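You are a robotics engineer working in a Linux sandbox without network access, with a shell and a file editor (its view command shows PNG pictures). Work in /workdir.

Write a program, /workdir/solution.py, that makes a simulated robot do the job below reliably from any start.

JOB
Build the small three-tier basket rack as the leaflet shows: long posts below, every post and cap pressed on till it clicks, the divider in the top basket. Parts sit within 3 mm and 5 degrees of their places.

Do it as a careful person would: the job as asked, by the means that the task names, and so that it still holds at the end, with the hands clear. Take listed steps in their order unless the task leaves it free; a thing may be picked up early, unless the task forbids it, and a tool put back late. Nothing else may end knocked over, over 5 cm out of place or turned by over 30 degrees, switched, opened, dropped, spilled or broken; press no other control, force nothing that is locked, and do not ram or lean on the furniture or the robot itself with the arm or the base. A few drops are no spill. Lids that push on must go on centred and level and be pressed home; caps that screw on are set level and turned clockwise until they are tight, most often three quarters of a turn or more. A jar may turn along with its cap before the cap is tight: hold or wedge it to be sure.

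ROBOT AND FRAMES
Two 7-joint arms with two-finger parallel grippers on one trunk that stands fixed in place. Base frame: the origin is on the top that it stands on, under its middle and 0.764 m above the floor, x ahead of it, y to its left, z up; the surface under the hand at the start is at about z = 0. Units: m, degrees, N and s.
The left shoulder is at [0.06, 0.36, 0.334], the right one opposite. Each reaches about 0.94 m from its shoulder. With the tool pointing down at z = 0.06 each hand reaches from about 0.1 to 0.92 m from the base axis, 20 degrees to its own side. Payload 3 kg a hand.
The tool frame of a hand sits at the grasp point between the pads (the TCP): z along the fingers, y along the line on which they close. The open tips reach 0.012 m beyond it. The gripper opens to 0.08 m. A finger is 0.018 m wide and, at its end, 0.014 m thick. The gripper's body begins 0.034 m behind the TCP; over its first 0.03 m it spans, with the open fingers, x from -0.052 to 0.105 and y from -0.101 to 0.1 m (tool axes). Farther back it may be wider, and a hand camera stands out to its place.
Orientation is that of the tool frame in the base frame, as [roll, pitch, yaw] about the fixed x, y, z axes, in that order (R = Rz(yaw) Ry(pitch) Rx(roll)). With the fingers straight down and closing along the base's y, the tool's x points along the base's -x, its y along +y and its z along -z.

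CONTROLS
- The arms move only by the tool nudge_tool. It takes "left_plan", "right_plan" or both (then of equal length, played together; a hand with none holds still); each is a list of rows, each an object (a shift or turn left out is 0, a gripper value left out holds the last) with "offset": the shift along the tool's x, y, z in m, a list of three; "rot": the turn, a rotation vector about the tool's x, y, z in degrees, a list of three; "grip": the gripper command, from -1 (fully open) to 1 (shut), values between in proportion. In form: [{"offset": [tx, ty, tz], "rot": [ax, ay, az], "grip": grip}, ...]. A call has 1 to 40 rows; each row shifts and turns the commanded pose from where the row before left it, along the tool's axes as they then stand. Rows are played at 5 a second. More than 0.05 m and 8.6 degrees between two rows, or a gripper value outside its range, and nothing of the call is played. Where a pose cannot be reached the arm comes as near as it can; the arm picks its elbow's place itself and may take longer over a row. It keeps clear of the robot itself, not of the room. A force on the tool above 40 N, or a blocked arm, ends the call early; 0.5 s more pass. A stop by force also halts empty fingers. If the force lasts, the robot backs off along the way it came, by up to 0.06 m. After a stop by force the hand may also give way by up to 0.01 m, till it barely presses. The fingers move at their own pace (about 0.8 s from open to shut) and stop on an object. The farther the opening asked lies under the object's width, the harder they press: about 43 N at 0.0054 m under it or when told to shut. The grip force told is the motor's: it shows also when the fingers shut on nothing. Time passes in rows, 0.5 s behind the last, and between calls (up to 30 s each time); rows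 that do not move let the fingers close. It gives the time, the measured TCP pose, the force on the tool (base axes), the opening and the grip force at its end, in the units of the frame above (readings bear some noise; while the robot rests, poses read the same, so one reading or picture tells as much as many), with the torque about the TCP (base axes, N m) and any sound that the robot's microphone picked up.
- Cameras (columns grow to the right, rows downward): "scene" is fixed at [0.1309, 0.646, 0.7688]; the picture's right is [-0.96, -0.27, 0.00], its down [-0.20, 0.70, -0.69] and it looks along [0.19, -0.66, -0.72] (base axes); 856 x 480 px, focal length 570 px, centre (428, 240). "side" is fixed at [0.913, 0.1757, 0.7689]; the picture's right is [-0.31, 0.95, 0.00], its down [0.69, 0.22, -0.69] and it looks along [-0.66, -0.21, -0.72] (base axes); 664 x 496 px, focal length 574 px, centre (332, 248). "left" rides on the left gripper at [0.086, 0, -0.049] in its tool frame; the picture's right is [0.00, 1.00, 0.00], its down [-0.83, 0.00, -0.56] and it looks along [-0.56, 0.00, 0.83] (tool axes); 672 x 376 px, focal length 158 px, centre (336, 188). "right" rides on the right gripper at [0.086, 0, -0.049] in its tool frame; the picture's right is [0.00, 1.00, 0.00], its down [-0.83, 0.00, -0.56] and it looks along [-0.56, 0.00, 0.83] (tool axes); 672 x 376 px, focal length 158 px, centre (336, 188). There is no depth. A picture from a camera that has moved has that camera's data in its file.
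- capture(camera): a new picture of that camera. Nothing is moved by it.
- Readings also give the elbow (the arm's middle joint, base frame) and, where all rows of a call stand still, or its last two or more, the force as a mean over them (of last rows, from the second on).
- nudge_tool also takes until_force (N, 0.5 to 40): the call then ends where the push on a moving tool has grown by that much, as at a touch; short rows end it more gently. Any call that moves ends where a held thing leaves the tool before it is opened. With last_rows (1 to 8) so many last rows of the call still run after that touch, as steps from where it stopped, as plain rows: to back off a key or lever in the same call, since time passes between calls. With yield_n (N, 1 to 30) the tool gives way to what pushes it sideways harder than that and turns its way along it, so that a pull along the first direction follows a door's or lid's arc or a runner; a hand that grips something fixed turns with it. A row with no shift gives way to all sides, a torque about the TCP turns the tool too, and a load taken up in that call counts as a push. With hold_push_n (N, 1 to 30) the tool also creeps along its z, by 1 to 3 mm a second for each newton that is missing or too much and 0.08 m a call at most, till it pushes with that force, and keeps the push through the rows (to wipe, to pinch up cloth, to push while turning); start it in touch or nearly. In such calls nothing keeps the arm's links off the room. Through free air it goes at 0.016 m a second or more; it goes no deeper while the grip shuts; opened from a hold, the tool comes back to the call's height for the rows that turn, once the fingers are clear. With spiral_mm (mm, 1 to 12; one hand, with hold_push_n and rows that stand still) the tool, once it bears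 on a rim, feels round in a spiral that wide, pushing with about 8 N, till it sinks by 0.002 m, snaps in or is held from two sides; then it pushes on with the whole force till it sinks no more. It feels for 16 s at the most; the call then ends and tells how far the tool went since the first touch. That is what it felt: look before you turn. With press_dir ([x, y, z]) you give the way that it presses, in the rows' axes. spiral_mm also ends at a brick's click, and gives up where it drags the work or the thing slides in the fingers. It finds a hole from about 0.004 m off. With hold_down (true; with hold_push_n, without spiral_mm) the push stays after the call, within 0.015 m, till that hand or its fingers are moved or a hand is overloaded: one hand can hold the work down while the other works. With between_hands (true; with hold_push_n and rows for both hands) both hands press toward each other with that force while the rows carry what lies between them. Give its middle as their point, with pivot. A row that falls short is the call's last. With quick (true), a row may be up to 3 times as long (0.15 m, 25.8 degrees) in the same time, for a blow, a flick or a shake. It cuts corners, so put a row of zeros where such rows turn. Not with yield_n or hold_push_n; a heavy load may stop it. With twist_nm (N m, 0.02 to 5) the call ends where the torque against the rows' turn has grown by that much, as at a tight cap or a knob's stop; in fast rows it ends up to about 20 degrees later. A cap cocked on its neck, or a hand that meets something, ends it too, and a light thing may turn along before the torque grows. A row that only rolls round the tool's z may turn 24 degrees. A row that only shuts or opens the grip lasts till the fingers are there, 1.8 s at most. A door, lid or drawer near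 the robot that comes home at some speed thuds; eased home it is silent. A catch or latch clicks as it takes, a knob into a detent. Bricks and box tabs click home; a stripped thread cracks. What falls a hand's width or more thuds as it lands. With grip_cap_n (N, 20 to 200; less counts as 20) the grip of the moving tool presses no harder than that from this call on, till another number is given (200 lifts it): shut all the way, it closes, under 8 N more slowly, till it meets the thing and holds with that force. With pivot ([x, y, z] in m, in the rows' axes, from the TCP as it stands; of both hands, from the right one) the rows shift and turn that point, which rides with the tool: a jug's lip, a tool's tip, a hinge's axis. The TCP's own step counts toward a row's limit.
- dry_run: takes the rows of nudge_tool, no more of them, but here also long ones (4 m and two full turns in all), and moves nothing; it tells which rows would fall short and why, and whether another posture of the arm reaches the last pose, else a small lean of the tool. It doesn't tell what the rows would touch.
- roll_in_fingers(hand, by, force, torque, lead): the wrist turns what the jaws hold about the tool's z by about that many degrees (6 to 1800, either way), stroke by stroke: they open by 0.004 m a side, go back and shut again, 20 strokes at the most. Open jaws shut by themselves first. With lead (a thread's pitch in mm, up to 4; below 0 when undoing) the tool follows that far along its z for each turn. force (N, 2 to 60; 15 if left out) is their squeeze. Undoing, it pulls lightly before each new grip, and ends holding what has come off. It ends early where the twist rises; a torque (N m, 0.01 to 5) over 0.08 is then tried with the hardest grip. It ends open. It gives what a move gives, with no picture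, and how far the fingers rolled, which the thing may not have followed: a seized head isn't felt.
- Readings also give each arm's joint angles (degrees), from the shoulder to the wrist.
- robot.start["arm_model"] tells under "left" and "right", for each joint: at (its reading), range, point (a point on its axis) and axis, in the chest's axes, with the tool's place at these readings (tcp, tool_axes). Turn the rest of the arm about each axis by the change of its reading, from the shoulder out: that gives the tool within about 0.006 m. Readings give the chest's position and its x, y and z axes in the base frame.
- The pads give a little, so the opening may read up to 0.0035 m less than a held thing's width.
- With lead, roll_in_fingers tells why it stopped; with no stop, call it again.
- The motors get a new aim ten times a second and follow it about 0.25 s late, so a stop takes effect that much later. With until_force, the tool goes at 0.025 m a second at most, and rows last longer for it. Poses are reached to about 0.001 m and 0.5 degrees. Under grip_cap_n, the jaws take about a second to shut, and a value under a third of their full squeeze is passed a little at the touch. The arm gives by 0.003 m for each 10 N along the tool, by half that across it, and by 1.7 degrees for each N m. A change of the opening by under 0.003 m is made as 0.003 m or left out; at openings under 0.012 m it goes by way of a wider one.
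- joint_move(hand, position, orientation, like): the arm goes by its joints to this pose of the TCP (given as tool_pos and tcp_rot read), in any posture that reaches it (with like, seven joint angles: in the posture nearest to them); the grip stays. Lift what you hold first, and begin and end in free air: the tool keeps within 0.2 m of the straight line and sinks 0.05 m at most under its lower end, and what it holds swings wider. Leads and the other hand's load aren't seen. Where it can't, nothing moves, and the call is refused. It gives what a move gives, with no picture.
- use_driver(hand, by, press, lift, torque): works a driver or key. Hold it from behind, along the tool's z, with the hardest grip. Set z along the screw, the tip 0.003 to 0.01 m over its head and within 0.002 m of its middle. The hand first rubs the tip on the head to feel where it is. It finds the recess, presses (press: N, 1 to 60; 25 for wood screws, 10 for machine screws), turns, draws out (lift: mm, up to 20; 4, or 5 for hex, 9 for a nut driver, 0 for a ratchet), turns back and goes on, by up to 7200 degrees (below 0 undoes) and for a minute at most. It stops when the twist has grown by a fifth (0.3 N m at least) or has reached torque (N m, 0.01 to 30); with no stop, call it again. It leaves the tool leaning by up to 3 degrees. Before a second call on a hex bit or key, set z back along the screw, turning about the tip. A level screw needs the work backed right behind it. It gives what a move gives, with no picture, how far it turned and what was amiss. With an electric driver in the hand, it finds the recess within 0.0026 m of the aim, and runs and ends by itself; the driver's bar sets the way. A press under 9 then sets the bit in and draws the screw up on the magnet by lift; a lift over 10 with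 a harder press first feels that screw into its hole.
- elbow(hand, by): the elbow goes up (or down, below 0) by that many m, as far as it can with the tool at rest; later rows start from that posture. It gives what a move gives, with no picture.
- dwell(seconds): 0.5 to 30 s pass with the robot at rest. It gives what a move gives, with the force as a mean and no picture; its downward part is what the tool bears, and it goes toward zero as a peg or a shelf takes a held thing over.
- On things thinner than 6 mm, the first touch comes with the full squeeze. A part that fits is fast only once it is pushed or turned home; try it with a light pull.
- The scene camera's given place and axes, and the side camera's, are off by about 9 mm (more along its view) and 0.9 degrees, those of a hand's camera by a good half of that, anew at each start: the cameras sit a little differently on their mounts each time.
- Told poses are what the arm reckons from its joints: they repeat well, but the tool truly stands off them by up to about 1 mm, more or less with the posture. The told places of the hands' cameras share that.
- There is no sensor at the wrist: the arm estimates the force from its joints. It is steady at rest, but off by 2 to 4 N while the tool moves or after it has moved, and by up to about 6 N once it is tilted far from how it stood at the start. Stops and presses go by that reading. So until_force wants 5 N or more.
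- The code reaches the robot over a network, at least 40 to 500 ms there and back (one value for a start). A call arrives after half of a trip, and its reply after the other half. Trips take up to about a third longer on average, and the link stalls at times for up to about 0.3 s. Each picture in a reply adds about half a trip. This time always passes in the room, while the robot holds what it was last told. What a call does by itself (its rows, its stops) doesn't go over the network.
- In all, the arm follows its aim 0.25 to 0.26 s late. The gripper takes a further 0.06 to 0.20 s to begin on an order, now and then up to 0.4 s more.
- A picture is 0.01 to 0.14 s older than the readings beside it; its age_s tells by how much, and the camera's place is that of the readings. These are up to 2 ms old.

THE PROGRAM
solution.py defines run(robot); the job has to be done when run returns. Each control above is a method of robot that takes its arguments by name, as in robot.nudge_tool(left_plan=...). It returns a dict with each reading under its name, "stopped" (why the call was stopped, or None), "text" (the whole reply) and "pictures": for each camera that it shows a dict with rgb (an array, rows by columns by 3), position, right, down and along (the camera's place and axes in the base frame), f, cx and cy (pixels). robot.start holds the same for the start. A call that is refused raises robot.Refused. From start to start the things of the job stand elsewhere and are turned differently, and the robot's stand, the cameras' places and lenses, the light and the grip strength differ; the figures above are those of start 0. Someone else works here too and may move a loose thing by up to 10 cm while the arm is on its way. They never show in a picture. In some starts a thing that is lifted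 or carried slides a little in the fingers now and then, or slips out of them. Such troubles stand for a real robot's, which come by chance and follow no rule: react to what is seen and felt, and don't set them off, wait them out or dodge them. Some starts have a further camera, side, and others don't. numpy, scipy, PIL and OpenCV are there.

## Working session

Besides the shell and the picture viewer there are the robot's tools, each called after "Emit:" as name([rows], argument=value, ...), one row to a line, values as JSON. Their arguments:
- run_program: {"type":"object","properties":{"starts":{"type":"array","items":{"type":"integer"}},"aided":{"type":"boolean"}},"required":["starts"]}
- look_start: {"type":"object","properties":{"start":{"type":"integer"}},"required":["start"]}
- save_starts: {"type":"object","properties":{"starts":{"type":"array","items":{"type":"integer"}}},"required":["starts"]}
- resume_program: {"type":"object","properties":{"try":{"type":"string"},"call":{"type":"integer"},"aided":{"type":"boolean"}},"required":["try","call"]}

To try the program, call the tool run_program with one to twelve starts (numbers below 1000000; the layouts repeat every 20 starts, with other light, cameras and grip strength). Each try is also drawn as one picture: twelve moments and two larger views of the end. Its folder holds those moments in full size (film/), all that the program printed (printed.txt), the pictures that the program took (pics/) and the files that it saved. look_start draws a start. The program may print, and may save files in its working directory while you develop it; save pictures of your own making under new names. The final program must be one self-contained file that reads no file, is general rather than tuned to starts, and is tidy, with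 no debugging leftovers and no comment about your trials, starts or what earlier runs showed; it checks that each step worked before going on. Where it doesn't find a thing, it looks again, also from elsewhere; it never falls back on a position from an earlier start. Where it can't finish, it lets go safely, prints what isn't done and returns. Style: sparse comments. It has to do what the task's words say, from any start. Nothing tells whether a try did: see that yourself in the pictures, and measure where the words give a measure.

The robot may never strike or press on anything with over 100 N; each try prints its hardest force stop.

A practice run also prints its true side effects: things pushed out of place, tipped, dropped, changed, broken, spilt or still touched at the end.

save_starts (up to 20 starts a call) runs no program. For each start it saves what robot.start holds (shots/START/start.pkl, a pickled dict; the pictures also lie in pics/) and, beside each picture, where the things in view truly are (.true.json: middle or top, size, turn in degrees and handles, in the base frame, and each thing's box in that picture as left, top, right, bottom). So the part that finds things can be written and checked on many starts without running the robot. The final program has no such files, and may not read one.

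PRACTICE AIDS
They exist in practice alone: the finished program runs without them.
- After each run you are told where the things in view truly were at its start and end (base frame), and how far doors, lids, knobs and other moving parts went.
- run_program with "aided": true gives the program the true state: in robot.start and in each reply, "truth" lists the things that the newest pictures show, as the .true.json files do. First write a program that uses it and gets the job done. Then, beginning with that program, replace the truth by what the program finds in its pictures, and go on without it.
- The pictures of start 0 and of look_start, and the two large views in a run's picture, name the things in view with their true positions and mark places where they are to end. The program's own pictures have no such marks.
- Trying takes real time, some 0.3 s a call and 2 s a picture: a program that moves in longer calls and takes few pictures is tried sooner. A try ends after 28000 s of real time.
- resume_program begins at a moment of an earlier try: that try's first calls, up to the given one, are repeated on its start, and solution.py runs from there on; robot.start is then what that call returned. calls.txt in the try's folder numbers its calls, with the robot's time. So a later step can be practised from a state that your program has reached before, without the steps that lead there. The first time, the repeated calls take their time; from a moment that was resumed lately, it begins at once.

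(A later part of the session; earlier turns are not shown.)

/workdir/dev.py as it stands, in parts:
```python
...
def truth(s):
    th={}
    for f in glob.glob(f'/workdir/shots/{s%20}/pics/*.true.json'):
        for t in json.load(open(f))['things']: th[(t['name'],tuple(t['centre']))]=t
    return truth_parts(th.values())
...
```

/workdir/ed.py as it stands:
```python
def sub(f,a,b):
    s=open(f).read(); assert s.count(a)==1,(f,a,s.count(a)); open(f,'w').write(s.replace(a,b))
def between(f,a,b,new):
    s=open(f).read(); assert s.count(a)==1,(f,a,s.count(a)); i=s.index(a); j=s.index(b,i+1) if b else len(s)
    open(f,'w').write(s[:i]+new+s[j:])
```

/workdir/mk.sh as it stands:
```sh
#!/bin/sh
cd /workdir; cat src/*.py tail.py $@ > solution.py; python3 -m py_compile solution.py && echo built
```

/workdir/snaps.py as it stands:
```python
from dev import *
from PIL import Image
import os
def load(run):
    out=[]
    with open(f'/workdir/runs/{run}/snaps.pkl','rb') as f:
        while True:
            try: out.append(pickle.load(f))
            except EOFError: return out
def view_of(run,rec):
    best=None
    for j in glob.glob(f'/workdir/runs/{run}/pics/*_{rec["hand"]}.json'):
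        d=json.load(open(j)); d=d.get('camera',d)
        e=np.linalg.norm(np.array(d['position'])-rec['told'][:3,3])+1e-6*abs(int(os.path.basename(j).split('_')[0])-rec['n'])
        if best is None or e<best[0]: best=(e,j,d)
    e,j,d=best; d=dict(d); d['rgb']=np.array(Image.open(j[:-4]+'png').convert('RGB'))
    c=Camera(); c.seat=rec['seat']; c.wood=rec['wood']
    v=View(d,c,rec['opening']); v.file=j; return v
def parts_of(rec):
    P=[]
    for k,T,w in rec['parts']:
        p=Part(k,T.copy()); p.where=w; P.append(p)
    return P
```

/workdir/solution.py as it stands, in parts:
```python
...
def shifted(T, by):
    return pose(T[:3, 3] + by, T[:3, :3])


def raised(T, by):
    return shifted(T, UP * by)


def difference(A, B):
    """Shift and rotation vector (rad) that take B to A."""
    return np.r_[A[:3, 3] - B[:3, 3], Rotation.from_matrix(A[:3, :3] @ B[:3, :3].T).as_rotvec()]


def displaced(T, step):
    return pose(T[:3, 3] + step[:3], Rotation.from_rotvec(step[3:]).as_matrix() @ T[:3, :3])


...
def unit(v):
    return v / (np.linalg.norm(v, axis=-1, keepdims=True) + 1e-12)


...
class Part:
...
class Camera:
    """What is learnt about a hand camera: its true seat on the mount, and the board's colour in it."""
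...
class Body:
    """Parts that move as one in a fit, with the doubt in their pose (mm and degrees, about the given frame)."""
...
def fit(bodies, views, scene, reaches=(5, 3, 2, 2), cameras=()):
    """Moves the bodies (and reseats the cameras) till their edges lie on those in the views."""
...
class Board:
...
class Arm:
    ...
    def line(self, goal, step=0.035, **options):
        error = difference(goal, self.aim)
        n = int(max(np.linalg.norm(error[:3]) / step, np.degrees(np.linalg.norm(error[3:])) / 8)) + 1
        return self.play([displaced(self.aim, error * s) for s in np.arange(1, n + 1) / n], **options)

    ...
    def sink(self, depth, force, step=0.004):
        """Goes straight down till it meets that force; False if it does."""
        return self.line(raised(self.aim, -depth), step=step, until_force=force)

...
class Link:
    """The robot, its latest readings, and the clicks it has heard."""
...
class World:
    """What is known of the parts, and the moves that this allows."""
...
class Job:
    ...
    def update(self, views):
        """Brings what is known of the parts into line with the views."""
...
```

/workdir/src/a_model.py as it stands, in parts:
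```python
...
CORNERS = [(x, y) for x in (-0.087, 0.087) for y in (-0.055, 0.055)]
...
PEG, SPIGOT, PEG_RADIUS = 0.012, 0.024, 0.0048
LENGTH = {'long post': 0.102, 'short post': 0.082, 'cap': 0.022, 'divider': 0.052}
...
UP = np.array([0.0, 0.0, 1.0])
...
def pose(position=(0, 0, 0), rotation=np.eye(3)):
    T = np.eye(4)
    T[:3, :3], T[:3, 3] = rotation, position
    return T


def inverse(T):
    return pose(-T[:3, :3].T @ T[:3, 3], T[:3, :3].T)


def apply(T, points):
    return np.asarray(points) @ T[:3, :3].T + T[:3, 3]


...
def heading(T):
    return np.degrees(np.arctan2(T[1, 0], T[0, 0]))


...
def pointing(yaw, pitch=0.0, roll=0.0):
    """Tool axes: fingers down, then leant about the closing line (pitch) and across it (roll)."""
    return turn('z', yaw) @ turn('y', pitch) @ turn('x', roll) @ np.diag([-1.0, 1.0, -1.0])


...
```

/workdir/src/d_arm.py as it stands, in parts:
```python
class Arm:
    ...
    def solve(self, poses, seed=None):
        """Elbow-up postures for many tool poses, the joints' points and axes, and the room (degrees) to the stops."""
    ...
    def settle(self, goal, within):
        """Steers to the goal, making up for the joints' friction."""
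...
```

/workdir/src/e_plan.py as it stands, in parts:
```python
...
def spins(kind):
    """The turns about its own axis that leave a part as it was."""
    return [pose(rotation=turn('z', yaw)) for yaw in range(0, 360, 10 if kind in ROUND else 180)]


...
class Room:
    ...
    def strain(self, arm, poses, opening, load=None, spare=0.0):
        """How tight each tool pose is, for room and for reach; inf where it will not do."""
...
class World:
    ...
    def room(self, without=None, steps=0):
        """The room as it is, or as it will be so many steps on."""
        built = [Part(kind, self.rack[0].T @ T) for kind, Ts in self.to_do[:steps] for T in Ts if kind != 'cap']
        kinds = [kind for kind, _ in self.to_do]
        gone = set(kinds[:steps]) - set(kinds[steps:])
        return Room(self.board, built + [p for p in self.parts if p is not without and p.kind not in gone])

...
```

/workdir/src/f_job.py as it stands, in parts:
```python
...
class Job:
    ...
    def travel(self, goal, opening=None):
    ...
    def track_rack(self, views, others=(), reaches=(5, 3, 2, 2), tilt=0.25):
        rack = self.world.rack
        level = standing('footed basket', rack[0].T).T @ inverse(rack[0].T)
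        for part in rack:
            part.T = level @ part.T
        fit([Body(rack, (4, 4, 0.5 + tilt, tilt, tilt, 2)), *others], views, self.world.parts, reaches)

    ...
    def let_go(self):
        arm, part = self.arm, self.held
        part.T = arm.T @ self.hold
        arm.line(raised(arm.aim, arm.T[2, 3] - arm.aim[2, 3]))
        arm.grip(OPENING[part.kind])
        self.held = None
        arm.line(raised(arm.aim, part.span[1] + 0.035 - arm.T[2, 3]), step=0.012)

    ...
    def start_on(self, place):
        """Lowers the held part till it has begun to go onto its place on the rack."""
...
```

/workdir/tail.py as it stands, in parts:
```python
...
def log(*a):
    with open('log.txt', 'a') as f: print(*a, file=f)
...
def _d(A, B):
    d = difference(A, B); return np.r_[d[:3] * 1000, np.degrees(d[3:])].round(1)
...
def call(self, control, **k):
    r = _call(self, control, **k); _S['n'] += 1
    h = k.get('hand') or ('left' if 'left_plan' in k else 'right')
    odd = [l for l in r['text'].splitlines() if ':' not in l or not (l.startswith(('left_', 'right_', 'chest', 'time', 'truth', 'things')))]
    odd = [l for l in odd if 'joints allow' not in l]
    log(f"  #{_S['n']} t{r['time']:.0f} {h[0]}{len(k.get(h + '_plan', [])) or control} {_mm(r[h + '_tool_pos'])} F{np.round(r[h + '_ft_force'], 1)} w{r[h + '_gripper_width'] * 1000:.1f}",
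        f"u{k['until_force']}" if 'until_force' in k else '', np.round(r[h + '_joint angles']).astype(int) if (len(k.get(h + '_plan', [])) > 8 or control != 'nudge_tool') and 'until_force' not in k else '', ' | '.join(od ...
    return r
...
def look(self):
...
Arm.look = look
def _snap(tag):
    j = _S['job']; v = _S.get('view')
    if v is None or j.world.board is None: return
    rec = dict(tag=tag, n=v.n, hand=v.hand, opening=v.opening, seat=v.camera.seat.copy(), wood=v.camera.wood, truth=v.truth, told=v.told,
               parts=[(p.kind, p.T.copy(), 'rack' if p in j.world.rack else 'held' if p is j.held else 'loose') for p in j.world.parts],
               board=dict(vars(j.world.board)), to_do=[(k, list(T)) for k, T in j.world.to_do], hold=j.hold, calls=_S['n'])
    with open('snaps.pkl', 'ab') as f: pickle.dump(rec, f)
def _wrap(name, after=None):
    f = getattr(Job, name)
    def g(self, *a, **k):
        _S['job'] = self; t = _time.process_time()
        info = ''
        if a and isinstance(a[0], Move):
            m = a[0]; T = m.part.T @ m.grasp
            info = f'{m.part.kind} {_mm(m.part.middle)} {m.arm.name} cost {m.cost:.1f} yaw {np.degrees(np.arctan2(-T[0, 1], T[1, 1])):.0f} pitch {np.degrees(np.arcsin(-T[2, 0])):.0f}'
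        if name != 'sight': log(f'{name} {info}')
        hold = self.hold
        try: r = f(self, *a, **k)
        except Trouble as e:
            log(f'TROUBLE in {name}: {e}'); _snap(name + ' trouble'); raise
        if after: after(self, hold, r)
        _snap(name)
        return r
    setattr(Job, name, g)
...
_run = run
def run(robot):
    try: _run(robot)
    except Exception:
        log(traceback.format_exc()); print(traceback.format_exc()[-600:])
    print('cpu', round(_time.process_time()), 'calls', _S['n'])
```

```bash
cd /workdir && ls -l --time-style=full-iso runs/009_start0/pics | awk '{print $7,$9}' | grep png | sed -n '1p;5p;10p;20p;30p' ; ls -l --time-style=full-iso runs/009_start0 | awk '{print $7,$9}'; sed -n '95,101p' runs/009_start0/calls.txt | cut -c1-120
python3 - <<'EOF'
from ed import *
between('tail.py',"def _snap(tag):","def _wrap(",'''def _snap(tag):
    j = _S['job']; v = _S.get('view')
    if v is None or j.world.board is None: return
    rec = dict(tag=tag, n=v.n, hand=v.hand, opening=v.opening, seat=v.camera.seat.copy(), wood=v.camera.wood, truth=v.truth, told=v.told,
               parts=[(p.kind, p.T.copy(), 'rack' if p in j.world.rack else 'held' if p is j.held else 'loose') for p in j.world.parts],
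               extra=[{k: x for k, x in vars(p).items() if k not in ('kind', 'T', 'shape')} for p in j.world.parts],
               arms=[dict({k: x for k, x in vars(a).items() if k not in ('link', 'camera')}, camera=dict(vars(a.camera))) for a in j.world.arms], arm=j.arm and j.arm.name,
               board=dict(vars(j.world.board)), to_do=[(k, list(T)) for k, T in j.world.to_do], hold=j.hold, calls=_S['n'])
    with open('snaps.pkl', 'ab') as f: pickle.dump(rec, f)
def restore(robot, rec):
    j = Job.__new__(Job); j.link = Link(robot); arms = []; _S['job'] = j; _S['n'] = rec['calls']
    j.link.call('dwell', seconds=0.5)
    for d in rec['arms']:
        a = Arm.__new__(Arm); vars(a).update(d); a.link = j.link; a.camera = Camera(); vars(a.camera).update(d['camera']); arms.append(a)
        if a.aim is None: a.aim = a.T
    w = j.world = World(arms); w.board = Board.__new__(Board); vars(w.board).update(rec['board']); w.to_do = rec['to_do']
    j.held = None; j.hold = rec['hold']; j.arm = {a.name: a for a in arms}.get(rec['arm'])
    for (k, T, where), extra in zip(rec['parts'], rec['extra']):
        p = Part(k, T); vars(p).update(extra); (w.rack if where == 'rack' else w.loose).append(p)
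        if where == 'held': j.held = p
    return j
''')
sub('tail.py',"h = k.get('hand') or ('left' if 'left_plan' in k else 'right')","h = k.get('hand') or ('left' if 'left_plan' in k else 'right' if 'right_plan' in k or not (_S['job'] and getattr(_S['job'], 'arm', None)) else _S['job'].arm.name)")
sub('tail.py',"    try: _run(robot)\n","    try: experiment(restore(robot, pickle.loads(STATE))) if 'STATE' in globals() else _run(robot)\n")
EOF
cat > res.py <<'EOF'
# python3 res.py RUN SNAPINDEX expfile : builds solution.py that resumes from that snapshot
import sys,subprocess
from snaps import *
run,i,exp=sys.argv[1],int(sys.argv[2]),sys.argv[3]
r=load(run)[i]; r['truth']=None
if 'arms' not in r:
    st=pickle.load(open('shots/0/start.pkl','rb'))
    class L: reply=st
    r['arms']=[]
    for n in ('left','right'):
        a=Arm(L,n); d={k:x for k,x in vars(a).items() if k not in('link','camera')}; d['aim']=None; d['camera']=dict(seat=r['seat'],wood=r['wood']); r['arms'].append(d)
    r['arm']=r['hand']; r['extra']=[{} for p in r['parts']]
open('state.txt','w').write('STATE = '+repr(pickle.dumps(r,protocol=4))+'\n')
subprocess.run(['./mk.sh','state.txt',exp]); print(r['tag'],'resume at call',r['calls'])
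EOF
cat > e1.py <<'EOF'
def experiment(j):
    arm, part, rack = j.arm, j.held, j.world.rack
    foot0 = arm.T @ j.hold; T0 = arm.T
    inward = unit((rack[0].middle - foot0[:3, 3]) * (1, 1, 0)); clicks = j.link.clicks
    def tilt():
        v = arm.look(); was = [p.T for p in rack]; part.T = v.tool @ j.hold
        fit([Body(rack, (4, 4, 3, 3, 3, 2)), Body([part], (0.7, 0.7, 1.5, 1, 3, 0.01), v.tool)], [v], j.world.parts)
        log('    rack', _d(rack[0].T, R0), 'post', _d(part.T, foot0), 'foot by readings', _d(arm.T @ j.hold, foot0))
    R0 = rack[0].T; free = arm.push; tilt()
    arm.sink(0.005, 10, step=0.0015)
    for i in range(14):
        tilt()
        if j.link.clicks > clicks: break
        err = difference(shifted(T0, inward * 0.00005 * max(arm.push - free, 0)), arm.T) * (1, 1, 0, 1, 1, 1)
        arm.line(raised(displaced(arm.aim, err), -0.0009), step=0.0012, until_force=35)
    for i in range(6):
        arm.line(shifted(arm.aim, inward * 0.001), step=0.0012)
    tilt()
EOF
python3 -c "
from snaps import *
for i,r in enumerate(load('009_start0')): print(i,r['tag'],r['n'],r['calls'])"
```

```text
00:00:00.000000000 000_left.png
00:00:00.000000000 005_left.png
00:00:00.000000000 024_left.png
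00:00:00.000000000 067_right.png
00:00:00.000000000 122_right.png
 
00:00:00.000000000 calls.txt
10:46:06.476512628 film
00:00:00.000000000 film.png
10:44:13.603744593 log.txt
10:42:35.676134960 pics
10:44:13.603744593 printed.txt
10:44:13.601369761 snaps.pkl
10:35:00.521851148 solution.py
95 166.1 s capture
96 166.9 s nudge_tool
97 167.7 s nudge_tool
98 171.1 s nudge_tool
99 171.2 s capture
100 173.1 s nudge_tool
101 174.0 s nudge_tool
0 update 61 61
1 first_survey 61 61
2 take 64 70
3 sight 73 73
4 sight 78 78
5 let_go 78 84
6 mount 85 85
7 take 88 92
8 sight 95 95
9 sight 99 99
10 mount trouble 99 115
```

```bash
cd /workdir && python3 res.py 009_start0 9 e1.py
```

```text
built
sight resume at call 99
```

Emit:
resume_program(try="009_start0", call=99, aided=true)

```text
start 0: the program ran to its end; ended at 192 s after 38 calls; force stops 0; side effects: rack long1 is still touched; picture: runs/010_start0/film.png
truly, at the start (base frame, m): small footed basket middle [0.31, 0.02, 0.041], turned -90.0 degrees; small basket middle [0.41, 0.265, 0.032], turned -90.0 degrees; small basket middle [0.41, -0.225, 0.032], turned -90.0 degrees; basket divider middle [0.45, -0.04, 0.035], turned -90.0 degrees; long post middle [0.26, 0.185, 0.06], turned -90.0 degrees; long post middle [0.26, 0.235, 0.06], turned -90.0 degrees; long post middle [0.26, 0.285, 0.06], turned -90.0 degrees; long post middle [0.26, 0.335, 0.06], turned -90.0 degrees; short post middle [0.26, -0.145, 0.05], turned -90.0 degrees; short post middle [0.26, -0.195, 0.05], turned -90.0 degrees; short post middle [0.26, -0.245, 0.05], turned -90.0 degrees; short post middle [0.26, -0.295, 0.05], turned -90.0 degrees; post cap middle [0.43, -0.087, 0.02], turned 64.0 degrees; post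 cap middle [0.505, 0.167, 0.02], turned 63.0 degrees; post cap middle [0.479, 0.107, 0.02], turned -170.0 degrees; post cap middle [0.306, 0.217, 0.02], turned -78.0 degrees
truly, at the end (base frame, m): small footed basket middle [0.309, 0.019, 0.042], turned -90.0 degrees; small basket middle [0.41, 0.265, 0.032], turned -90.0 degrees; small basket middle [0.41, -0.225, 0.032], turned -90.0 degrees; basket divider middle [0.45, -0.04, 0.035], turned -90.0 degrees; long post middle [0.365, -0.067, 0.114], turned -101.0 degrees; long post middle [0.362, 0.104, 0.111], turned -20.0 degrees; long post middle [0.26, 0.285, 0.06], turned -90.0 degrees; long post middle [0.26, 0.335, 0.06], turned -90.0 degrees; short post middle [0.26, -0.145, 0.05], turned -90.0 degrees; short post middle [0.26, -0.195, 0.05], turned -90.0 degrees; short post middle [0.26, -0.245, 0.05], turned -90.0 degrees; short post middle [0.26, -0.295, 0.05], turned -90.0 degrees; post cap middle [0.43, -0.087, 0.02], turned 64.0 degrees; post cap middle [0.505, 0.167, 0.02], turned 63.0 degrees; post cap middle [0.479, 0.107, 0.02], turned -170.0 degrees; post cap middle [0.306, 0.217, 0.02], turned -78.0 degrees
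cpu 2 calls 137
```

```bash
cd /workdir; d=$(ls -d runs/* | tail -1); echo $d; cut -c1-170 $d/log.txt | grep -v '^  #.*look'
```

```text
runs/010_start0
  #100 t172 rdwell [364.3 107.6 141.3] F[ 0.2 -1.   1.8] w14.8  [  16   24   41  125  -26   39 -116] 
    rack [ 0.5 -0.1  0.1  0.  -0.1 -0.1] post [-0.5 -0.1 -0.7 -0.1  0.7  0. ] foot by readings [ 0.3 -0.   0.5  0.   0.   0. ]
  #102 t174 r4 [364.3 107.4 136.5] F[-1.  -0.9  2.1] w14.8 u10  
    rack [ 0.2 -0.1 -0.5 -0.1 -0.1  0.1] post [-0.8 -0.1 -5.8 -0.1  0.8 -0. ] foot by readings [ 0.1  0.  -4.6  0.   0.   0. ]
  #104 t175 r1 [364.6 107.6 135.9] F[-0.7 -0.6  3.1] w14.8 u35  
    rack [ 0.4  0.5 -0.1 -0.  -0.1 -0.1] post [-0.8  0.4 -6.4 -0.1  0.8 -0. ] foot by readings [ 0.2  0.4 -5.3  0.   0.   0. ]
  #106 t176 r1 [364.5 106.8 135.8] F[ 0.2 -0.1  5. ] w14.8 u35  
    rack [ 0.2  0.1 -0.2 -0.1 -0.2 -0. ] post [-0.9 -0.4 -6.5  0.1  0.7 -0.1] foot by readings [-0.1 -0.4 -5.3  0.1  0.   0. ]
  #108 t177 r1 [364.4 107.3 135.5] F[-0.2 -0.2  6.8] w14.8 u35  
    rack [ 0.5  0.5  1.  -0.5  0.3 -0. ] post [-0.7  0.1 -6.6  0.   0.7  0. ] foot by readings [ 0.1  0.1 -5.5  0.1  0.   0. ]
  #110 t178 r1 [364.4 107.8 135.5] F[-0.2  0.2  6.8] w14.8 u35  
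    rack [ 1.   0.4  1.  -0.4  0.3 -0.1] post [-0.1 -0.1 -6.6 -0.3  0.4  0. ] foot by readings [ 0.7 -0.1 -5.4 -0.2 -0.3 -0. ]
  #112 t179 r1 [364.4 107.5 135.5] F[0.8 0.8 8.8] w14.8 u35  
    rack [ 0.5  0.5  0.6 -0.4 -0.  -0. ] post [-0.8  0.  -6.6 -0.2  0.8  0. ] foot by readings [ 0.2 -0.  -5.5 -0.2 -0.  -0. ]
  #114 t180 r1 [364.7 107.4 135.2] F[0.8 1.4 9.9] w14.8 u35  
    rack [ 0.6  0.6  1.7 -0.9  0.4 -0. ] post [-0.9  0.3 -6.8  0.4  1.   0. ] foot by readings [ 0.3  0.2 -5.7  0.3 -0.   0. ]
  #116 t181 r1 [364.1 107.7 135.1] F[ 1.5  1.6 11.4] w14.8 u35  
    rack [ 0.2  0.9  1.8 -1.3  0.1  0. ] post [-1.   0.8 -7.1  0.5  0.4  0. ] foot by readings [-0.4  0.4 -6.   0.2 -0.1  0. ]
  #118 t182 r1 [364.  107.4 134.6] F[ 1.4  2.5 12.9] w14.8 u35  
    rack [ 0.6  1.2  2.7 -1.7  0.6  0. ] post [ 0.3  1.3 -6.1  1.1 -0.6  0. ] foot by readings [-0.3  0.3 -6.4  0.3 -0.1  0. ]
  #120 t183 r1 [364.1 107.6 134.4] F[ 1.4  2.9 13.6] w14.8 u35  
    rack [ 0.9  1.2  2.9 -1.9  0.9  0.1] post [-0.1  1.2 -7.6  0.9 -0.   0. ] foot by readings [-0.4 -0.3 -6.6 -0.3  0.1  0.1]
  #122 t184 r1 [364.5 106.6 133.9] F[ 1.3  3.  14.7] w14.8 u35  
    rack [ 1.6  1.6  4.1 -2.2  1.7 -0.1] post [ 0.8  1.7 -8.1  1.8 -0.3  0.1] foot by readings [ 0.1 -0.2 -7.3  0.3  0.2  0.1]
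  #124 t184 r1 [363.5 107.1 133.9] F[ 1.8  2.8 15.4] w14.8 u35  
    rack [ 0.9  2.   4.4 -2.5  1.3 -0.4] post [ 0.7  1.7 -8.   1.5 -0.8 -0.4] foot by readings [-0.4 -0.3 -7.1 -0.1 -0.1 -0.4]
  #126 t186 r1 [363.8 106.9 133.9] F[ 0.7  2.7 18.4] w14.8 u35  
    rack [ 1.5  1.4  4.4 -2.5  1.5 -0.1] post [ 0.8  1.5 -8.2  1.5 -0.7  0.1] foot by readings [-0.3 -0.5 -7.3  0.  -0.   0.1]
  #128 t186 r1 [364.  106.9 133.8] F[ 0.4  3.  20.6] w14.8 u35  
    rack [ 1.5  1.4  4.5 -2.6  1.7 -0.1] post [ 1.5  1.4 -7.2  1.5 -1.2  0.1] foot by readings [-0.1 -0.6 -7.4 -0.1  0.1  0.2]
  #130 t187 r1 [363.7 106.9 133.8] F[ 0.7  3.2 22.6] w14.8 u35  
  #131 t188 r1 [363.  106.9 133.7] F[ 1.7  3.2 22.1] w14.8   
  #132 t189 r1 [363.2 106.3 133.5] F[ 1.   3.6 22.1] w14.8   
  #133 t190 r1 [362.8 105.3 133.8] F[ 1.6  4.1 21.9] w14.8   
  #134 t190 r1 [362.1 104.5 133.8] F[ 1.4  4.2 21.7] w14.8   
  #135 t191 r1 [361.4 103.8 134. ] F[ 1.4  4.4 21.8] w14.8   
  #136 t192 r1 [360.6 102.7 134. ] F[ 1.5  4.4 22.1] w15.1   
    rack [-0.3 -1.1  2.  -1.2  0.3  0. ] post [-1.1 -0.9 -7.4  2.8 -1.8  0.1] foot by readings [-3.2 -4.1 -6.8  0.4 -0.3  0.2]
```

```bash
cd /workdir && cat > e1.py <<'EOF'
def experiment(j):
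    arm, part, rack = j.arm, j.held, j.world.rack
    arm.line(raised(arm.aim, 0.025), step=0.004)
    slots = j.world.to_do[0][1]
    slot = min(slots, key=lambda T: np.linalg.norm((rack[0].T @ T)[:2, 3] - arm.T[:2, 3]))
    inward = -rack[0].T[:3, :3] @ (np.sign(slot[:3, 3]) * (np.cos(0.4), np.sin(0.4), 0))
    spin = min(spins('cap'), key=lambda S: -abs((rack[0].T @ slot @ S @ inverse(j.hold))[:3, 1] @ inward) + 0.02 * np.linalg.norm(difference(rack[0].T @ slot @ S @ inverse(j.hold), arm.T)[3:]))
    j.start_on(slot @ spin)
    log('tool y', arm.T[:3, 1], 'inward', inward)
    foot0 = arm.T @ j.hold; T0 = arm.T; clicks = j.link.clicks
    def tilt():
        v = arm.look(); was = [p.T for p in rack]; part.T = v.tool @ j.hold
        fit([Body(rack, (4, 4, 3, 3, 3, 2)), Body([part], (0.7, 0.7, 1.5, 2, 3, 0.01), v.tool)], [v], j.world.parts)
        log('    rack', _d(rack[0].T, R0), 'post', _d(part.T, foot0), 'foot by readings', _d(arm.T @ j.hold, foot0))
    R0 = rack[0].T; free = arm.push; tilt()
    arm.sink(0.006, 10, step=0.0015)
    for i in range(14):
        tilt()
        if j.link.clicks > clicks: break
        err = difference(shifted(T0, inward * 0.00005 * max(arm.push - free, 0)), arm.T) * (1, 1, 0, 1, 1, 1)
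        arm.line(raised(displaced(arm.aim, err), -0.0009), step=0.0012, until_force=35)
    while arm.push < 20:
        err = difference(T0, arm.T) * (1, 1, 0, 1, 1, 1)
        arm.line(raised(displaced(arm.aim, err), -0.0015), step=0.002)
    tilt()
    for i in range(7):
        arm.line(shifted(arm.aim, inward * 0.0015), step=0.002)
    tilt()
    for i in range(10):
        arm.line(shifted(arm.aim, np.cross(UP, inward) * 0.0), step=0.002) if 0 else None
EOF
python3 res.py 009_start0 9 e1.py
```

```text
built
sight resume at call 99
```

Emit:
resume_program(try="009_start0", call=99, aided=true)

```text
start 0: the program ran to its end; ended at 205 s after 49 calls; force stops 0; side effects: rack long1 is still touched; picture: runs/011_start0/film.png
truly, at the start (base frame, m): small footed basket middle [0.31, 0.02, 0.041], turned -90.0 degrees; small basket middle [0.41, 0.265, 0.032], turned -90.0 degrees; small basket middle [0.41, -0.225, 0.032], turned -90.0 degrees; basket divider middle [0.45, -0.04, 0.035], turned -90.0 degrees; long post middle [0.26, 0.185, 0.06], turned -90.0 degrees; long post middle [0.26, 0.235, 0.06], turned -90.0 degrees; long post middle [0.26, 0.285, 0.06], turned -90.0 degrees; long post middle [0.26, 0.335, 0.06], turned -90.0 degrees; short post middle [0.26, -0.145, 0.05], turned -90.0 degrees; short post middle [0.26, -0.195, 0.05], turned -90.0 degrees; short post middle [0.26, -0.245, 0.05], turned -90.0 degrees; short post middle [0.26, -0.295, 0.05], turned -90.0 degrees; post cap middle [0.43, -0.087, 0.02], turned 64.0 degrees; post cap middle [0.505, 0.167, 0.02], turned 63.0 degrees; post cap middle [0.479, 0.107, 0.02], turned -170.0 degrees; post cap middle [0.306, 0.217, 0.02], turned -78.0 degrees
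truly, at the end (base frame, m): small footed basket middle [0.308, 0.016, 0.041], turned -91.0 degrees; small basket middle [0.41, 0.265, 0.032], turned -90.0 degrees; small basket middle [0.41, -0.225, 0.032], turned -90.0 degrees; basket divider middle [0.45, -0.04, 0.035], turned -90.0 degrees; long post middle [0.363, -0.071, 0.111], turned -101.0 degrees; long post middle [0.363, 0.1, 0.112], turned -51.0 degrees; long post middle [0.26, 0.285, 0.06], turned -90.0 degrees; long post middle [0.26, 0.335, 0.06], turned -90.0 degrees; short post middle [0.26, -0.145, 0.05], turned -90.0 degrees; short post middle [0.26, -0.195, 0.05], turned -90.0 degrees; short post middle [0.26, -0.245, 0.05], turned -90.0 degrees; short post middle [0.26, -0.295, 0.05], turned -90.0 degrees; post cap middle [0.43, -0.087, 0.02], turned 64.0 degrees; post cap middle [0.505, 0.167, 0.02], turned 63.0 degrees; post cap middle [0.479, 0.107, 0.02], turned -170.0 degrees; post cap middle [0.306, 0.217, 0.02], turned -78.0 degrees
cpu 2 calls 148
```

```bash
cd /workdir; d=$(ls -d runs/* | tail -1); echo $d; cut -c1-170 $d/log.txt | grep -v '^  #.*look'
```

```text
runs/011_start0
  #100 t172 rdwell [364.2 107.3 141.3] F[ 0.2 -1.   1.8] w14.8  [  16   24   41  125  -26   39 -116] 
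  #101 t174 r7 [364.1 107.  166.3] F[-0.3 -1.9  1.6] w14.8   
  #102 t176 r6 [364.6 107.3 200.2] F[ 1.3 -0.6 -0.9] w14.8   
  #103 t177 r3 [364.7 107.6 161.7] F[ 2.1 -0.6  0.4] w14.8   
  sight hold change [ 0.1  0.4  0.1 -0.3  0.2 -0. ] rack [310.4  20.4  59.7] 89.7 lean 0.3 share held 0.81 rack 0.86
  #105 t178 r1 [366.4 107.  156. ] F[ 1.3 -1.6  0.6] w14.8   
  #106 t179 r1 [365.1 106.7 149.9] F[ 1.  -1.6  1. ] w14.8   
  #107 t180 r1 [366.1 107.  149.7] F[ 0.6 -1.7  0.8] w14.8   
  #108 t183 r14 [366.1 107.5 141.4] F[ 0.7 -1.5  0.4] w14.8 u6  
  sight hold change [ 0.4  0.  -0.  -0.   0.4  0. ] rack [310.8  21.2  59.7] 89.6 lean 0.5 share held 0.81 rack 0.83
tool y [-0.35 -0.94 -0.01] inward [-0.39 -0.92  0.  ]
    rack [-0.  0.  0. -0.  0.  0.] post [ 0.4 -0.1  0.  -0.1 -0.4 -0. ] foot by readings [-0.  0.  0.  0.  0.  0.]
  #111 t185 r5 [366.3 107.6 135.9] F[ 1. -1.  1.] w14.8 u10  
    rack [ 0.1 -0.1  0.1 -0.  -0.  -0.1] post [ 0.5 -0.1 -5.7 -0.  -0.3 -0. ] foot by readings [ 0.2 -0.1 -5.6  0.   0.   0. ]
  #113 t186 r1 [366.3 107.6 135.7] F[ 0.7 -1.   3. ] w14.8 u35  
    rack [ 0.1  0.   0.3 -0.2  0.  -0. ] post [ 0.6 -0.  -5.7 -0.1 -0.4 -0. ] foot by readings [ 0.2  0.  -5.7  0.   0.   0. ]
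  #115 t187 r1 [366.1 108.1 135.5] F[ 1.7 -0.6  4.9] w14.8 u35  
    rack [ 0.2  0.7  1.3 -0.8  0.1  0. ] post [ 0.4  0.6 -6.   0.  -0.5 -0.1] foot by readings [ 0.   0.6 -5.9  0.1 -0.1  0. ]
  #117 t188 r1 [366.6 108.1 135.1] F[ 1.6 -0.2  6.8] w14.8 u35  
    rack [ 1.   0.7  1.9 -1.   1.   0. ] post [ 0.9  0.5 -6.4  0.1 -0.2 -0. ] foot by readings [ 0.7  0.6 -6.3  0.2  0.   0. ]
  #119 t189 r2 [366.1 107.6 135.2] F[ 2.4 -0.2  7.3] w14.8 u35  
    rack [ 0.2  0.4  1.2 -0.6  0.2  0.1] post [-0.2  0.2 -5.9  0.1 -0.3 -0. ] foot by readings [-0.4  0.2 -5.9  0.2  0.   0. ]
  #121 t190 r1 [366.4 107.9 135.1] F[2.4 0.2 8.1] w14.8 u35  
    rack [ 0.6  0.3  1.6 -0.7  0.6  0.2] post [ 0.2  0.2 -6.   0.  -0.2 -0. ] foot by readings [-0.1  0.1 -6.  -0.1  0.1 -0. ]
  #123 t191 r1 [365.6 107.2 135.1] F[ 2.3  1.  10.8] w14.8 u35  
    rack [ 0.5  0.2  1.3 -0.6  0.7  0.2] post [ 0.1  0.2 -6.4  0.3 -0.7 -0. ] foot by readings [-0.2 -0.5 -6.4 -0.1 -0.3  0. ]
  #125 t192 r1 [366.7 107.1 134.6] F[ 2.3  0.9 12. ] w14.8 u35  
    rack [ 1.5  0.6  2.9 -1.3  1.7  0. ] post [ 1.4  0.7 -6.6  0.9 -0.6 -0. ] foot by readings [ 0.9 -0.1 -6.6  0.4 -0.1  0. ]
  #127 t193 r2 [366.2 107.4 134.5] F[ 2.5  0.7 13. ] w14.8 u35  
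    rack [ 1.2  1.   3.  -1.7  1.3  0.1] post [ 0.9  1.1 -6.8  0.7 -0.6 -0. ] foot by readings [ 0.4  0.1 -6.8  0.1 -0.   0. ]
  #129 t194 r1 [365.7 107.4 134.3] F[ 3.   1.3 14.4] w14.8 u35  
    rack [ 1.3  0.8  3.3 -2.   1.3  0.2] post [ 1.1  1.  -7.2  1.  -0.9 -0. ] foot by readings [ 0.1 -0.2 -7.3  0.2 -0.2  0. ]
  #131 t195 r1 [365.8 107.9 134. ] F[ 3.1  1.5 16.5] w14.8 u35  
    rack [ 1.4  1.   4.  -2.3  1.5  0.3] post [ 0.9  1.4 -7.1  0.8 -1.  -0.1] foot by readings [-0.1 -0.2 -7.3 -0.4 -0.1 -0. ]
  #133 t196 r2 [365.4 106.9 134. ] F[ 3.7  1.9 19.4] w14.8 u35  
    rack [ 0.9  0.3  3.5 -1.9  1.4  0.4] post [ 0.5  0.9 -6.9  1.4 -1.  -0. ] foot by readings [-0.8 -0.7 -7.1  0.2  0.2  0. ]
  #135 t197 r1 [365.7 106.8 133.9] F[ 3.   1.9 21.8] w14.8 u35  
    rack [ 1.1  0.1  3.6 -2.   1.7  0.5] post [ 0.6  0.6 -7.1  1.3 -0.8 -0. ] foot by readings [-0.7 -0.9 -7.3  0.1  0.3  0. ]
  #137 t198 r1 [365.6 107.2 133.8] F[ 2.3  2.4 21.1] w14.8 u35  
    rack [ 1.9 -0.3  4.  -2.   2.2  0.7] post [ 0.9  0.5 -7.3  0.8 -1.1 -0.1] foot by readings [-0.3 -0.8 -7.5 -0.2 -0.  -0.1]
  #139 t199 r1 [366.1 107.3 133.7] F[ 3.   1.9 23.9] w14.8 u35  
    rack [ 2.2 -0.3  4.1 -2.   2.5  0.7] post [ 1.1  0.5 -7.5  0.6 -0.9 -0.1] foot by readings [ 0.1 -0.3 -7.7  0.1 -0.   0. ]
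  #141 t200 r1 [365.7 106.2 133.9] F[ 3.6  3.3 23.6] w14.8   
  #142 t201 r1 [364.8 105.  134. ] F[ 3.9  3.6 23. ] w14.8   
  #143 t202 r1 [364.8 104.  134.1] F[ 3.4  4.2 22.8] w14.8   
  #144 t202 r1 [364.2 102.9 134.4] F[ 4.1  4.8 22.4] w15.1   
  #145 t203 r1 [363.3 101.6 134.2] F[ 4.6  6.1 24.3] w15.1   
  #146 t204 r1 [362.4 100.5 134.4] F[ 4.8  6.1 24.4] w15.1   
  #147 t205 r1 [361.8  99.4 134.3] F[ 4.9  6.2 24. ] w15.1   
    rack [-1.9 -4.6  0.9 -0.1  0.8 -0.1] post [ 2.  -5.8 -7.8  1.8 -4.5 -0. ] foot by readings [-3.5 -7.1 -6.7  0.8 -0.5  0.1]
```

```bash
cd /workdir && cat > e1.py <<'EOF'
def experiment(j):
    arm, part, rack, w = j.arm, j.held, j.world.rack, j.world
    left, right = w.arms
    arm.sink(0.0055, 4, step=0.0015)
    j.let_go(); w.loose.remove(part); rack.append(part)
    j.track_rack([arm.look()])
    slot = min(CORNERS, key=lambda c: np.linalg.norm(apply(rack[0].T, (*c, 0))[:2] - part.T[:2, 3]))
    top = apply(rack[0].T, (*slot, LENGTH['long post'] + 0.012)); peg = apply(rack[0].T, (-slot[0], -slot[1], PEG + 0.012))
    out = unit((top - peg) * (1, 1, 0)); yaw = np.degrees(np.arctan2(-out[1], -out[0]))
    A, B = pose(top, pointing(yaw)), pose(peg, pointing(yaw + 180))
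    log('goals', top, peg, yaw, A[:3, 0], w.room().strain(left, [raised(A, 0.01)], 0), w.room().strain(right, [raised(B, 0.01)], 0))
    j.travel(raised(B, 0.01), 0.0)
    right.sink(0.015, 5, step=0.001)
    j.arm = left
    j.travel(raised(A, 0.01), 0.0)
    left.settle(raised(A, 0.004), 0.0006)
    left.sink(0.012, 5, step=0.001)
    clicks = j.link.clicks; T0 = left.T
    for i in range(14):
        if j.link.clicks > clicks: break
        err = difference(T0, left.T) * (1, 1, 0, 1, 1, 1)
        left.line(raised(displaced(left.aim, err), -0.0009), step=0.0012, until_force=35)
        log('      holder', right.push)
    left.look()
    left.line(raised(left.aim, 0.03), step=0.01); right.line(raised(right.aim, 0.03), step=0.01)
EOF
python3 res.py 009_start0 9 e1.py; python3 - <<'EOF'
from dev import *
for s in range(20):
    P=truth(s); b=[p for p in P if p.kind=='footed basket']; L=[p for p in P if p.kind=='long post']; S=[p for p in P if p.kind=='short post']; B=[p for p in P if p.kind=='basket']
    f=lambda p:(p.T[:2,3]*1000).round().astype(int).tolist()
    print(s,[(f(p),round(heading(p.T))) for p in b+B],'long',sorted(f(p) for p in L)[:1],'short',sorted(f(p) for p in S)[:1])
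EOF
```

```text
built
sight resume at call 99
0 [([310, 20], -90), ([410, 265], -90), ([410, -225], -90)] long [[260, 185]] short [[260, -295]]
1 [([307, -55], -90), ([408, 190], -90), ([399, -316], -125)] long [[258, 111]] short [[254, -369]]
2 [([302, 19], -92), ([408, 262], -92), ([436, -240], 11)] long [[256, 186]] short [[243, -294]]
3 [([310, 20], -90), ([410, 265], -90), ([410, -225], -90)] long [[260, 185]] short [[260, -295]]
4 [([310, 20], -90), ([436, 280], -95), ([410, -225], -90)] long [[260, 185]] short [[260, -295]]
5 [([310, 20], -90), ([419, 281], 95), ([410, -225], -90)] long [[260, 185]] short [[260, -295]]
6 [([310, 20], -90), ([410, 265], -90), ([410, -225], -90)] long [[260, 185]] short [[260, -295]]
7 [([306, -61], -90), ([404, 184], -90), ([408, -305], -90)] long [[253, 203]] short [[257, -227]]
8 [([310, 20], -90), ([410, 265], -90), ([410, -225], -90)] long [[260, 185]] short [[260, -295]]
9 [([310, 20], -90), ([410, 265], -90), ([422, -245], 12)] long [[260, 185]] short [[260, -295]]
10 [([310, 20], -90), ([410, 265], -90), ([406, -210], 81)] long [[260, 185]] short [[260, -295]]
11 [([312, 27], -90), ([419, 304], 2), ([411, -218], -90)] long [[262, 192]] short [[261, -288]]
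12 [([310, 20], -90), ([400, 309], 176), ([415, -237], 83)] long [[260, 185]] short [[260, -295]]
13 [([312, -69], -89), ([409, 178], -89), ([415, -312], -89)] long [[258, 246]] short [[264, -234]]
14 [([308, 26], -90), ([407, 271], -90), ([408, -219], -90)] long [[257, 191]] short [[258, -289]]
15 [([303, 22], -90), ([405, 307], 111), ([445, -243], 71)] long [[254, 187]] short [[251, -293]]
16 [([267, -32], -90), ([371, 201], -100), ([367, -277], -90)] long [[216, 133]] short [[217, -347]]
17 [([306, -69], -91), ([409, 175], -91), ([403, -315], -91)] long [[258, 96]] short [[252, -384]]
18 [([310, 70], -90), ([410, 315], -90), ([441, -181], 28)] long [[260, 235]] short [[260, -245]]
19 [([310, 20], -90), ([410, 265], -90), ([410, -225], -90)] long [[260, 185]] short [[260, -295]]
```

Emit:
resume_program(try="009_start0", call=99, aided=true)

```text
start 0: the program ran to its end; ended at 210 s after 28 calls; force stops 1, the hardest at 40 N; side effects: none; picture: runs/012_start0/film.png
truly, at the start (base frame, m): small footed basket middle [0.31, 0.02, 0.041], turned -90.0 degrees; small basket middle [0.41, 0.265, 0.032], turned -90.0 degrees; small basket middle [0.41, -0.225, 0.032], turned -90.0 degrees; basket divider middle [0.45, -0.04, 0.035], turned -90.0 degrees; long post middle [0.26, 0.185, 0.06], turned -90.0 degrees; long post middle [0.26, 0.235, 0.06], turned -90.0 degrees; long post middle [0.26, 0.285, 0.06], turned -90.0 degrees; long post middle [0.26, 0.335, 0.06], turned -90.0 degrees; short post middle [0.26, -0.145, 0.05], turned -90.0 degrees; short post middle [0.26, -0.195, 0.05], turned -90.0 degrees; short post middle [0.26, -0.245, 0.05], turned -90.0 degrees; short post middle [0.26, -0.295, 0.05], turned -90.0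 degrees; post cap middle [0.43, -0.087, 0.02], turned 64.0 degrees; post cap middle [0.505, 0.167, 0.02], turned 63.0 degrees; post cap middle [0.479, 0.107, 0.02], turned -170.0 degrees; post cap middle [0.306, 0.217, 0.02], turned -78.0 degrees
truly, at the end (base frame, m): small footed basket middle [0.312, 0.023, 0.041], turned -90.0 degrees; small basket middle [0.41, 0.265, 0.032], turned -90.0 degrees; small basket middle [0.41, -0.225, 0.032], turned -90.0 degrees; basket divider middle [0.45, -0.04, 0.035], turned -90.0 degrees; long post middle [0.367, -0.064, 0.111], turned -101.0 degrees; long post middle [0.366, 0.11, 0.111], turned -19.0 degrees; long post middle [0.26, 0.285, 0.06], turned -90.0 degrees; long post middle [0.26, 0.335, 0.06], turned -90.0 degrees; short post middle [0.26, -0.145, 0.05], turned -90.0 degrees; short post middle [0.26, -0.195, 0.05], turned -90.0 degrees; short post middle [0.26, -0.245, 0.05], turned -90.0 degrees; short post middle [0.26, -0.295, 0.05], turned -90.0 degrees; post cap middle [0.43, -0.087, 0.02], turned 64.0 degrees; post cap middle [0.505, 0.167, 0.02], turned 63.0 degrees; post cap middle [0.479, 0.107, 0.02], turned -170.0 degrees; post cap middle [0.306, 0.217, 0.02], turned -78.0 degrees
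cpu 1 calls 127
```

```bash
cd /workdir; d=$(ls -d runs/* | tail -1); echo $d; cut -c1-170 $d/log.txt | grep -v '^  #.*look'
```

```text
runs/012_start0
  #100 t172 rdwell [364.2 107.3 141.3] F[ 0.2 -1.   1.7] w14.8  [  16   24   41  125  -26   39 -116] 
  #101 t174 r4 [364.5 107.5 136. ] F[-0.8 -1.   1.6] w14.8 u4  
let_go 
  #102 t174 r1 [364.4 107.4 135.9] F[-0.9 -1.   1.9] w14.8   
  #103 t175 r1 [364.4 107.4 135.9] F[-0.9 -1.   1.9] w31.9   
  #104 t177 r6 [363.8 107.9 198.7] F[ 1.7 -0.5  0.5] w31.9   
goals [0.36 0.11 0.17] [ 0.25 -0.07  0.08] -122.29286911286935 [0.53 0.85 0.  ] [0.41] [0.69]
  #106 t182 r19 [254.6 -65.9 198.3] F[-0.2 -0.5  1.6] w0.0  [ 16 -28  46 162  30  43 -22] 
  #107 t183 relbow [254.7 -65.9 198.3] F[-0.5  0.2  1.3] w0.0  [ 32 -23  28 163  17  39 -13] 
  #108 t185 r5 [254.7 -67.1  93.3] F[0.5 0.2 0.6] w0.0   
  #109 t188 r16 [255.2 -66.7  84.4] F[ 1.1 -0.5  0.6] w0.0 u5  stopped in row 13 (right hand): the force on the tool changed by as much as was asked; the commanded pose n
  #110 t194 l22 [364.9 107.5 499.4] F[-1.3  0.4 -0.9] w0.0  [ 57 -30 -13 123  -7  87 -76] 
  #111 t197 l11 [364.5 107.9 182.9] F[-0.9  0.8  0.3] w0.0  [ 56 -11 -17 156  -6  35 -78] 
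  #112 t197 l1 [365.3 108.  176.7] F[-0.8  0.   1.4] w0.0   
  #113 t199 l13 [365.5 107.6 175.2] F[-1.   1.4  1.7] w0.0 u5  stopped in row 5 (left hand): the force on the tool changed by as much as was asked; the commanded pose now
  #114 t200 l1 [365.7 107.4 175.2] F[-0.8  1.5  3.9] w0.0 u35  
      holder 0.4
  #115 t200 l1 [364.9 107.6 175.3] F[-0.5  0.8  6.1] w0.0 u35  
      holder 0.5
  #116 t201 l1 [365.7 107.6 175.2] F[-0.7  1.   7.7] w0.0 u35  
      holder 0.8
  #117 t202 l1 [365.7 107.7 175.2] F[-0.8  1.1  7.6] w0.0 u35  
      holder 0.8
  #118 t203 l1 [365.8 106.6 175.1] F[-1.5  1.2 10.6] w0.0 u35  
      holder 1.1
  #119 t204 l2 [365.9 107.4 175.1] F[-0.8  1.3 11.7] w0.0 u35  
      holder 1.3
  #120 t205 l1 [365.9 107.7 175. ] F[-0.7  1.3 13.9] w0.0 u35  
      holder 1.5
  #121 t205 l1 [366.1 107.7 175. ] F[-1.   0.9 16.1] w0.0 u35  
      holder 2.0
  #122 t206 l1 [365.5 107.3 174.9] F[-1.4  0.1 17.8] w0.0 u35  
      holder 2.1
  #123 t207 l1 [365.3 106.6 174.9] F[-2.2  0.3 22.3] w0.0 u35  
      holder 2.4
  #124 t208 l2 [366.  107.8 174.1] F[-2.1 -0.3 22.4] w0.0 u35  heard: snap
      holder 2.9
  #126 t209 l4 [363.3 110.6 195.3] F[-0.6  0.  -0.7] w0.0   
  #127 t210 r4 [254.9 -66.7  84.6] F[ 1.7 -1.3 -0.3] w0.0   stops so far: 1, the hardest at 40 N | stopped in row 1 (right hand): the force on the tool passed its limit a
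```

```bash
cd /workdir && tail -2 runs/012_start0/log.txt | cut -c1-600; ls runs/012_start0/film
```

```text
  #126 t209 l4 [363.3 110.6 195.3] F[-0.6  0.  -0.7] w0.0   
  #127 t210 r4 [254.9 -66.7  84.6] F[ 1.7 -1.3 -0.3] w0.0   stops so far: 1, the hardest at 40 N | stopped in row 1 (right hand): the force on the tool passed its limit at 40 N (the readings are from after the stop); the commanded pose is now the measured one
00_171s.png
01_171s.png
02_182s.png
03_182s.png
04_182s.png
05_194s.png
06_194s.png
07_205s.png
08_205s.png
09_205s.png
10_210s.png
11_210s.png
```

View /workdir/runs/012_start0/film.png

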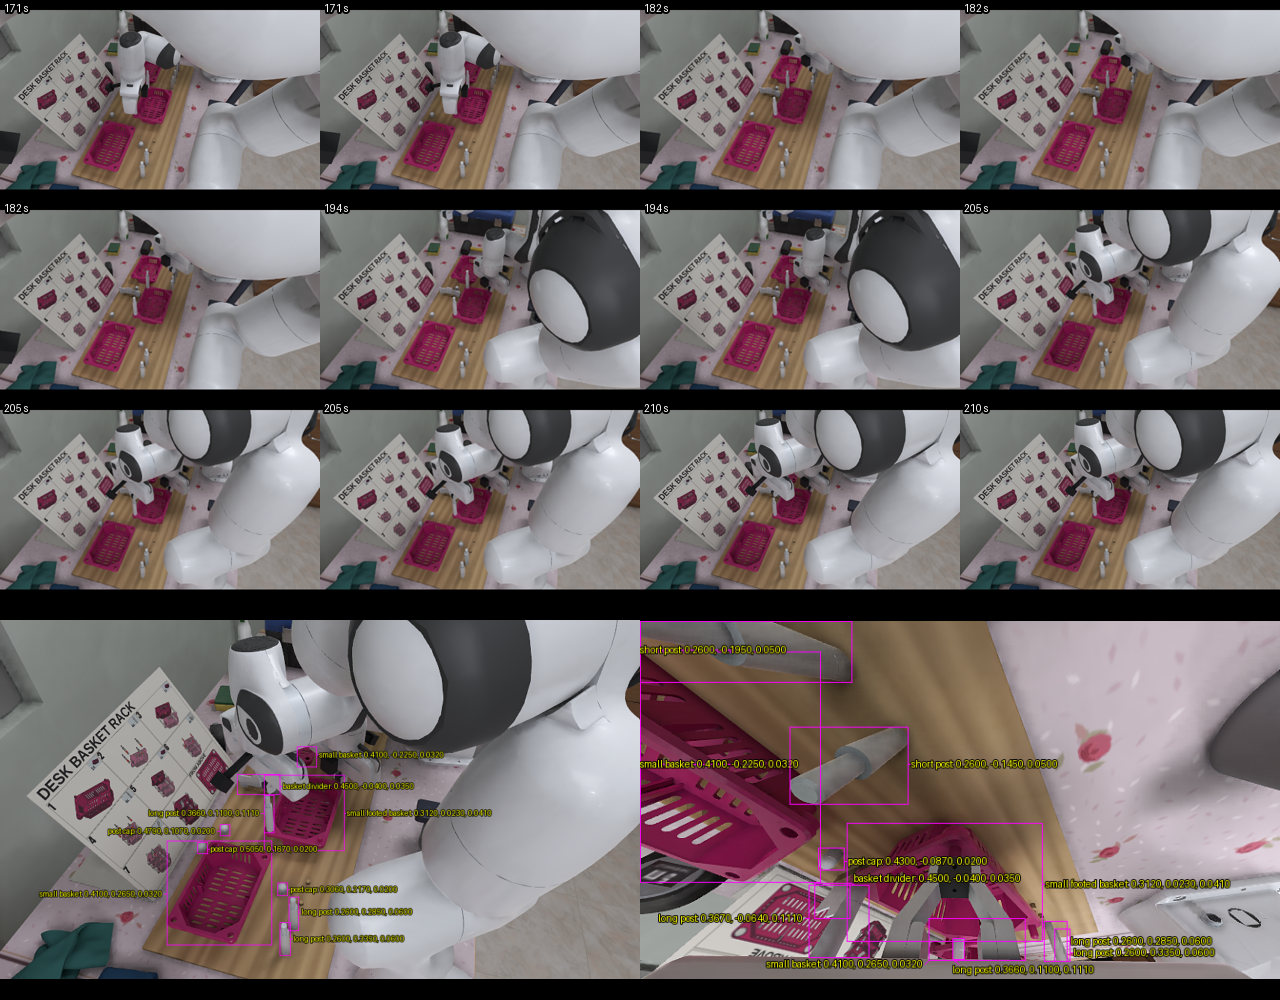

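```bash
cd /workdir && tail -4 runs/012_start0/calls.txt | cut -c1-400; ls runs/012_start0/pics | tail -8; cat runs/012_start0/printed.txt; python3 - <<'EOF'
from dev import *
st=pickle.load(open('shots/0/start.pkl','rb'))
class L: reply=st
a=Arm(L,'right')
for z in (0.198,0.15,0.11,0.084):
    q,j,ax,room=a.solve([pose((0.255,-0.067,z),pointing(57.7))],np.array([32,-23,28,163,17,39,-13.]))
    print(z,q,room,j[0,[3,4,6]].round(3).tolist())
EOF
```

```text
124 207.9 s nudge_tool
125 207.9 s capture
126 209.4 s nudge_tool
127 210.0 s nudge_tool
124_right.json
124_right.png
130_right.json
130_right.png
153_left.json
153_left.png
cpu 1 calls 127
0.198 [[ 31.75 -23.12  27.66 162.87  16.82  39.06 -13.43]] [11.13] [[-0.009, -0.357, 0.653], [0.192, -0.128, 0.405], [0.255, -0.067, 0.298]]
0.15 [[ 29.38 -13.66  30.48 164.47  14.71  28.15 -11.61]] [9.53] [[0.035, -0.326, 0.658], [0.194, -0.13, 0.357], [0.255, -0.067, 0.25]]
0.11 [[ 24.85  -4.12  33.35 164.8    7.05  18.77  -6.26]] [9.2] [[0.083, -0.299, 0.654], [0.2, -0.136, 0.317], [0.255, -0.067, 0.21]]
0.084 [[ 23.58   2.98  30.99 164.29  -6.7   13.24   3.35]] [9.71] [[0.123, -0.286, 0.646], [0.212, -0.144, 0.291], [0.255, -0.067, 0.184]]
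```

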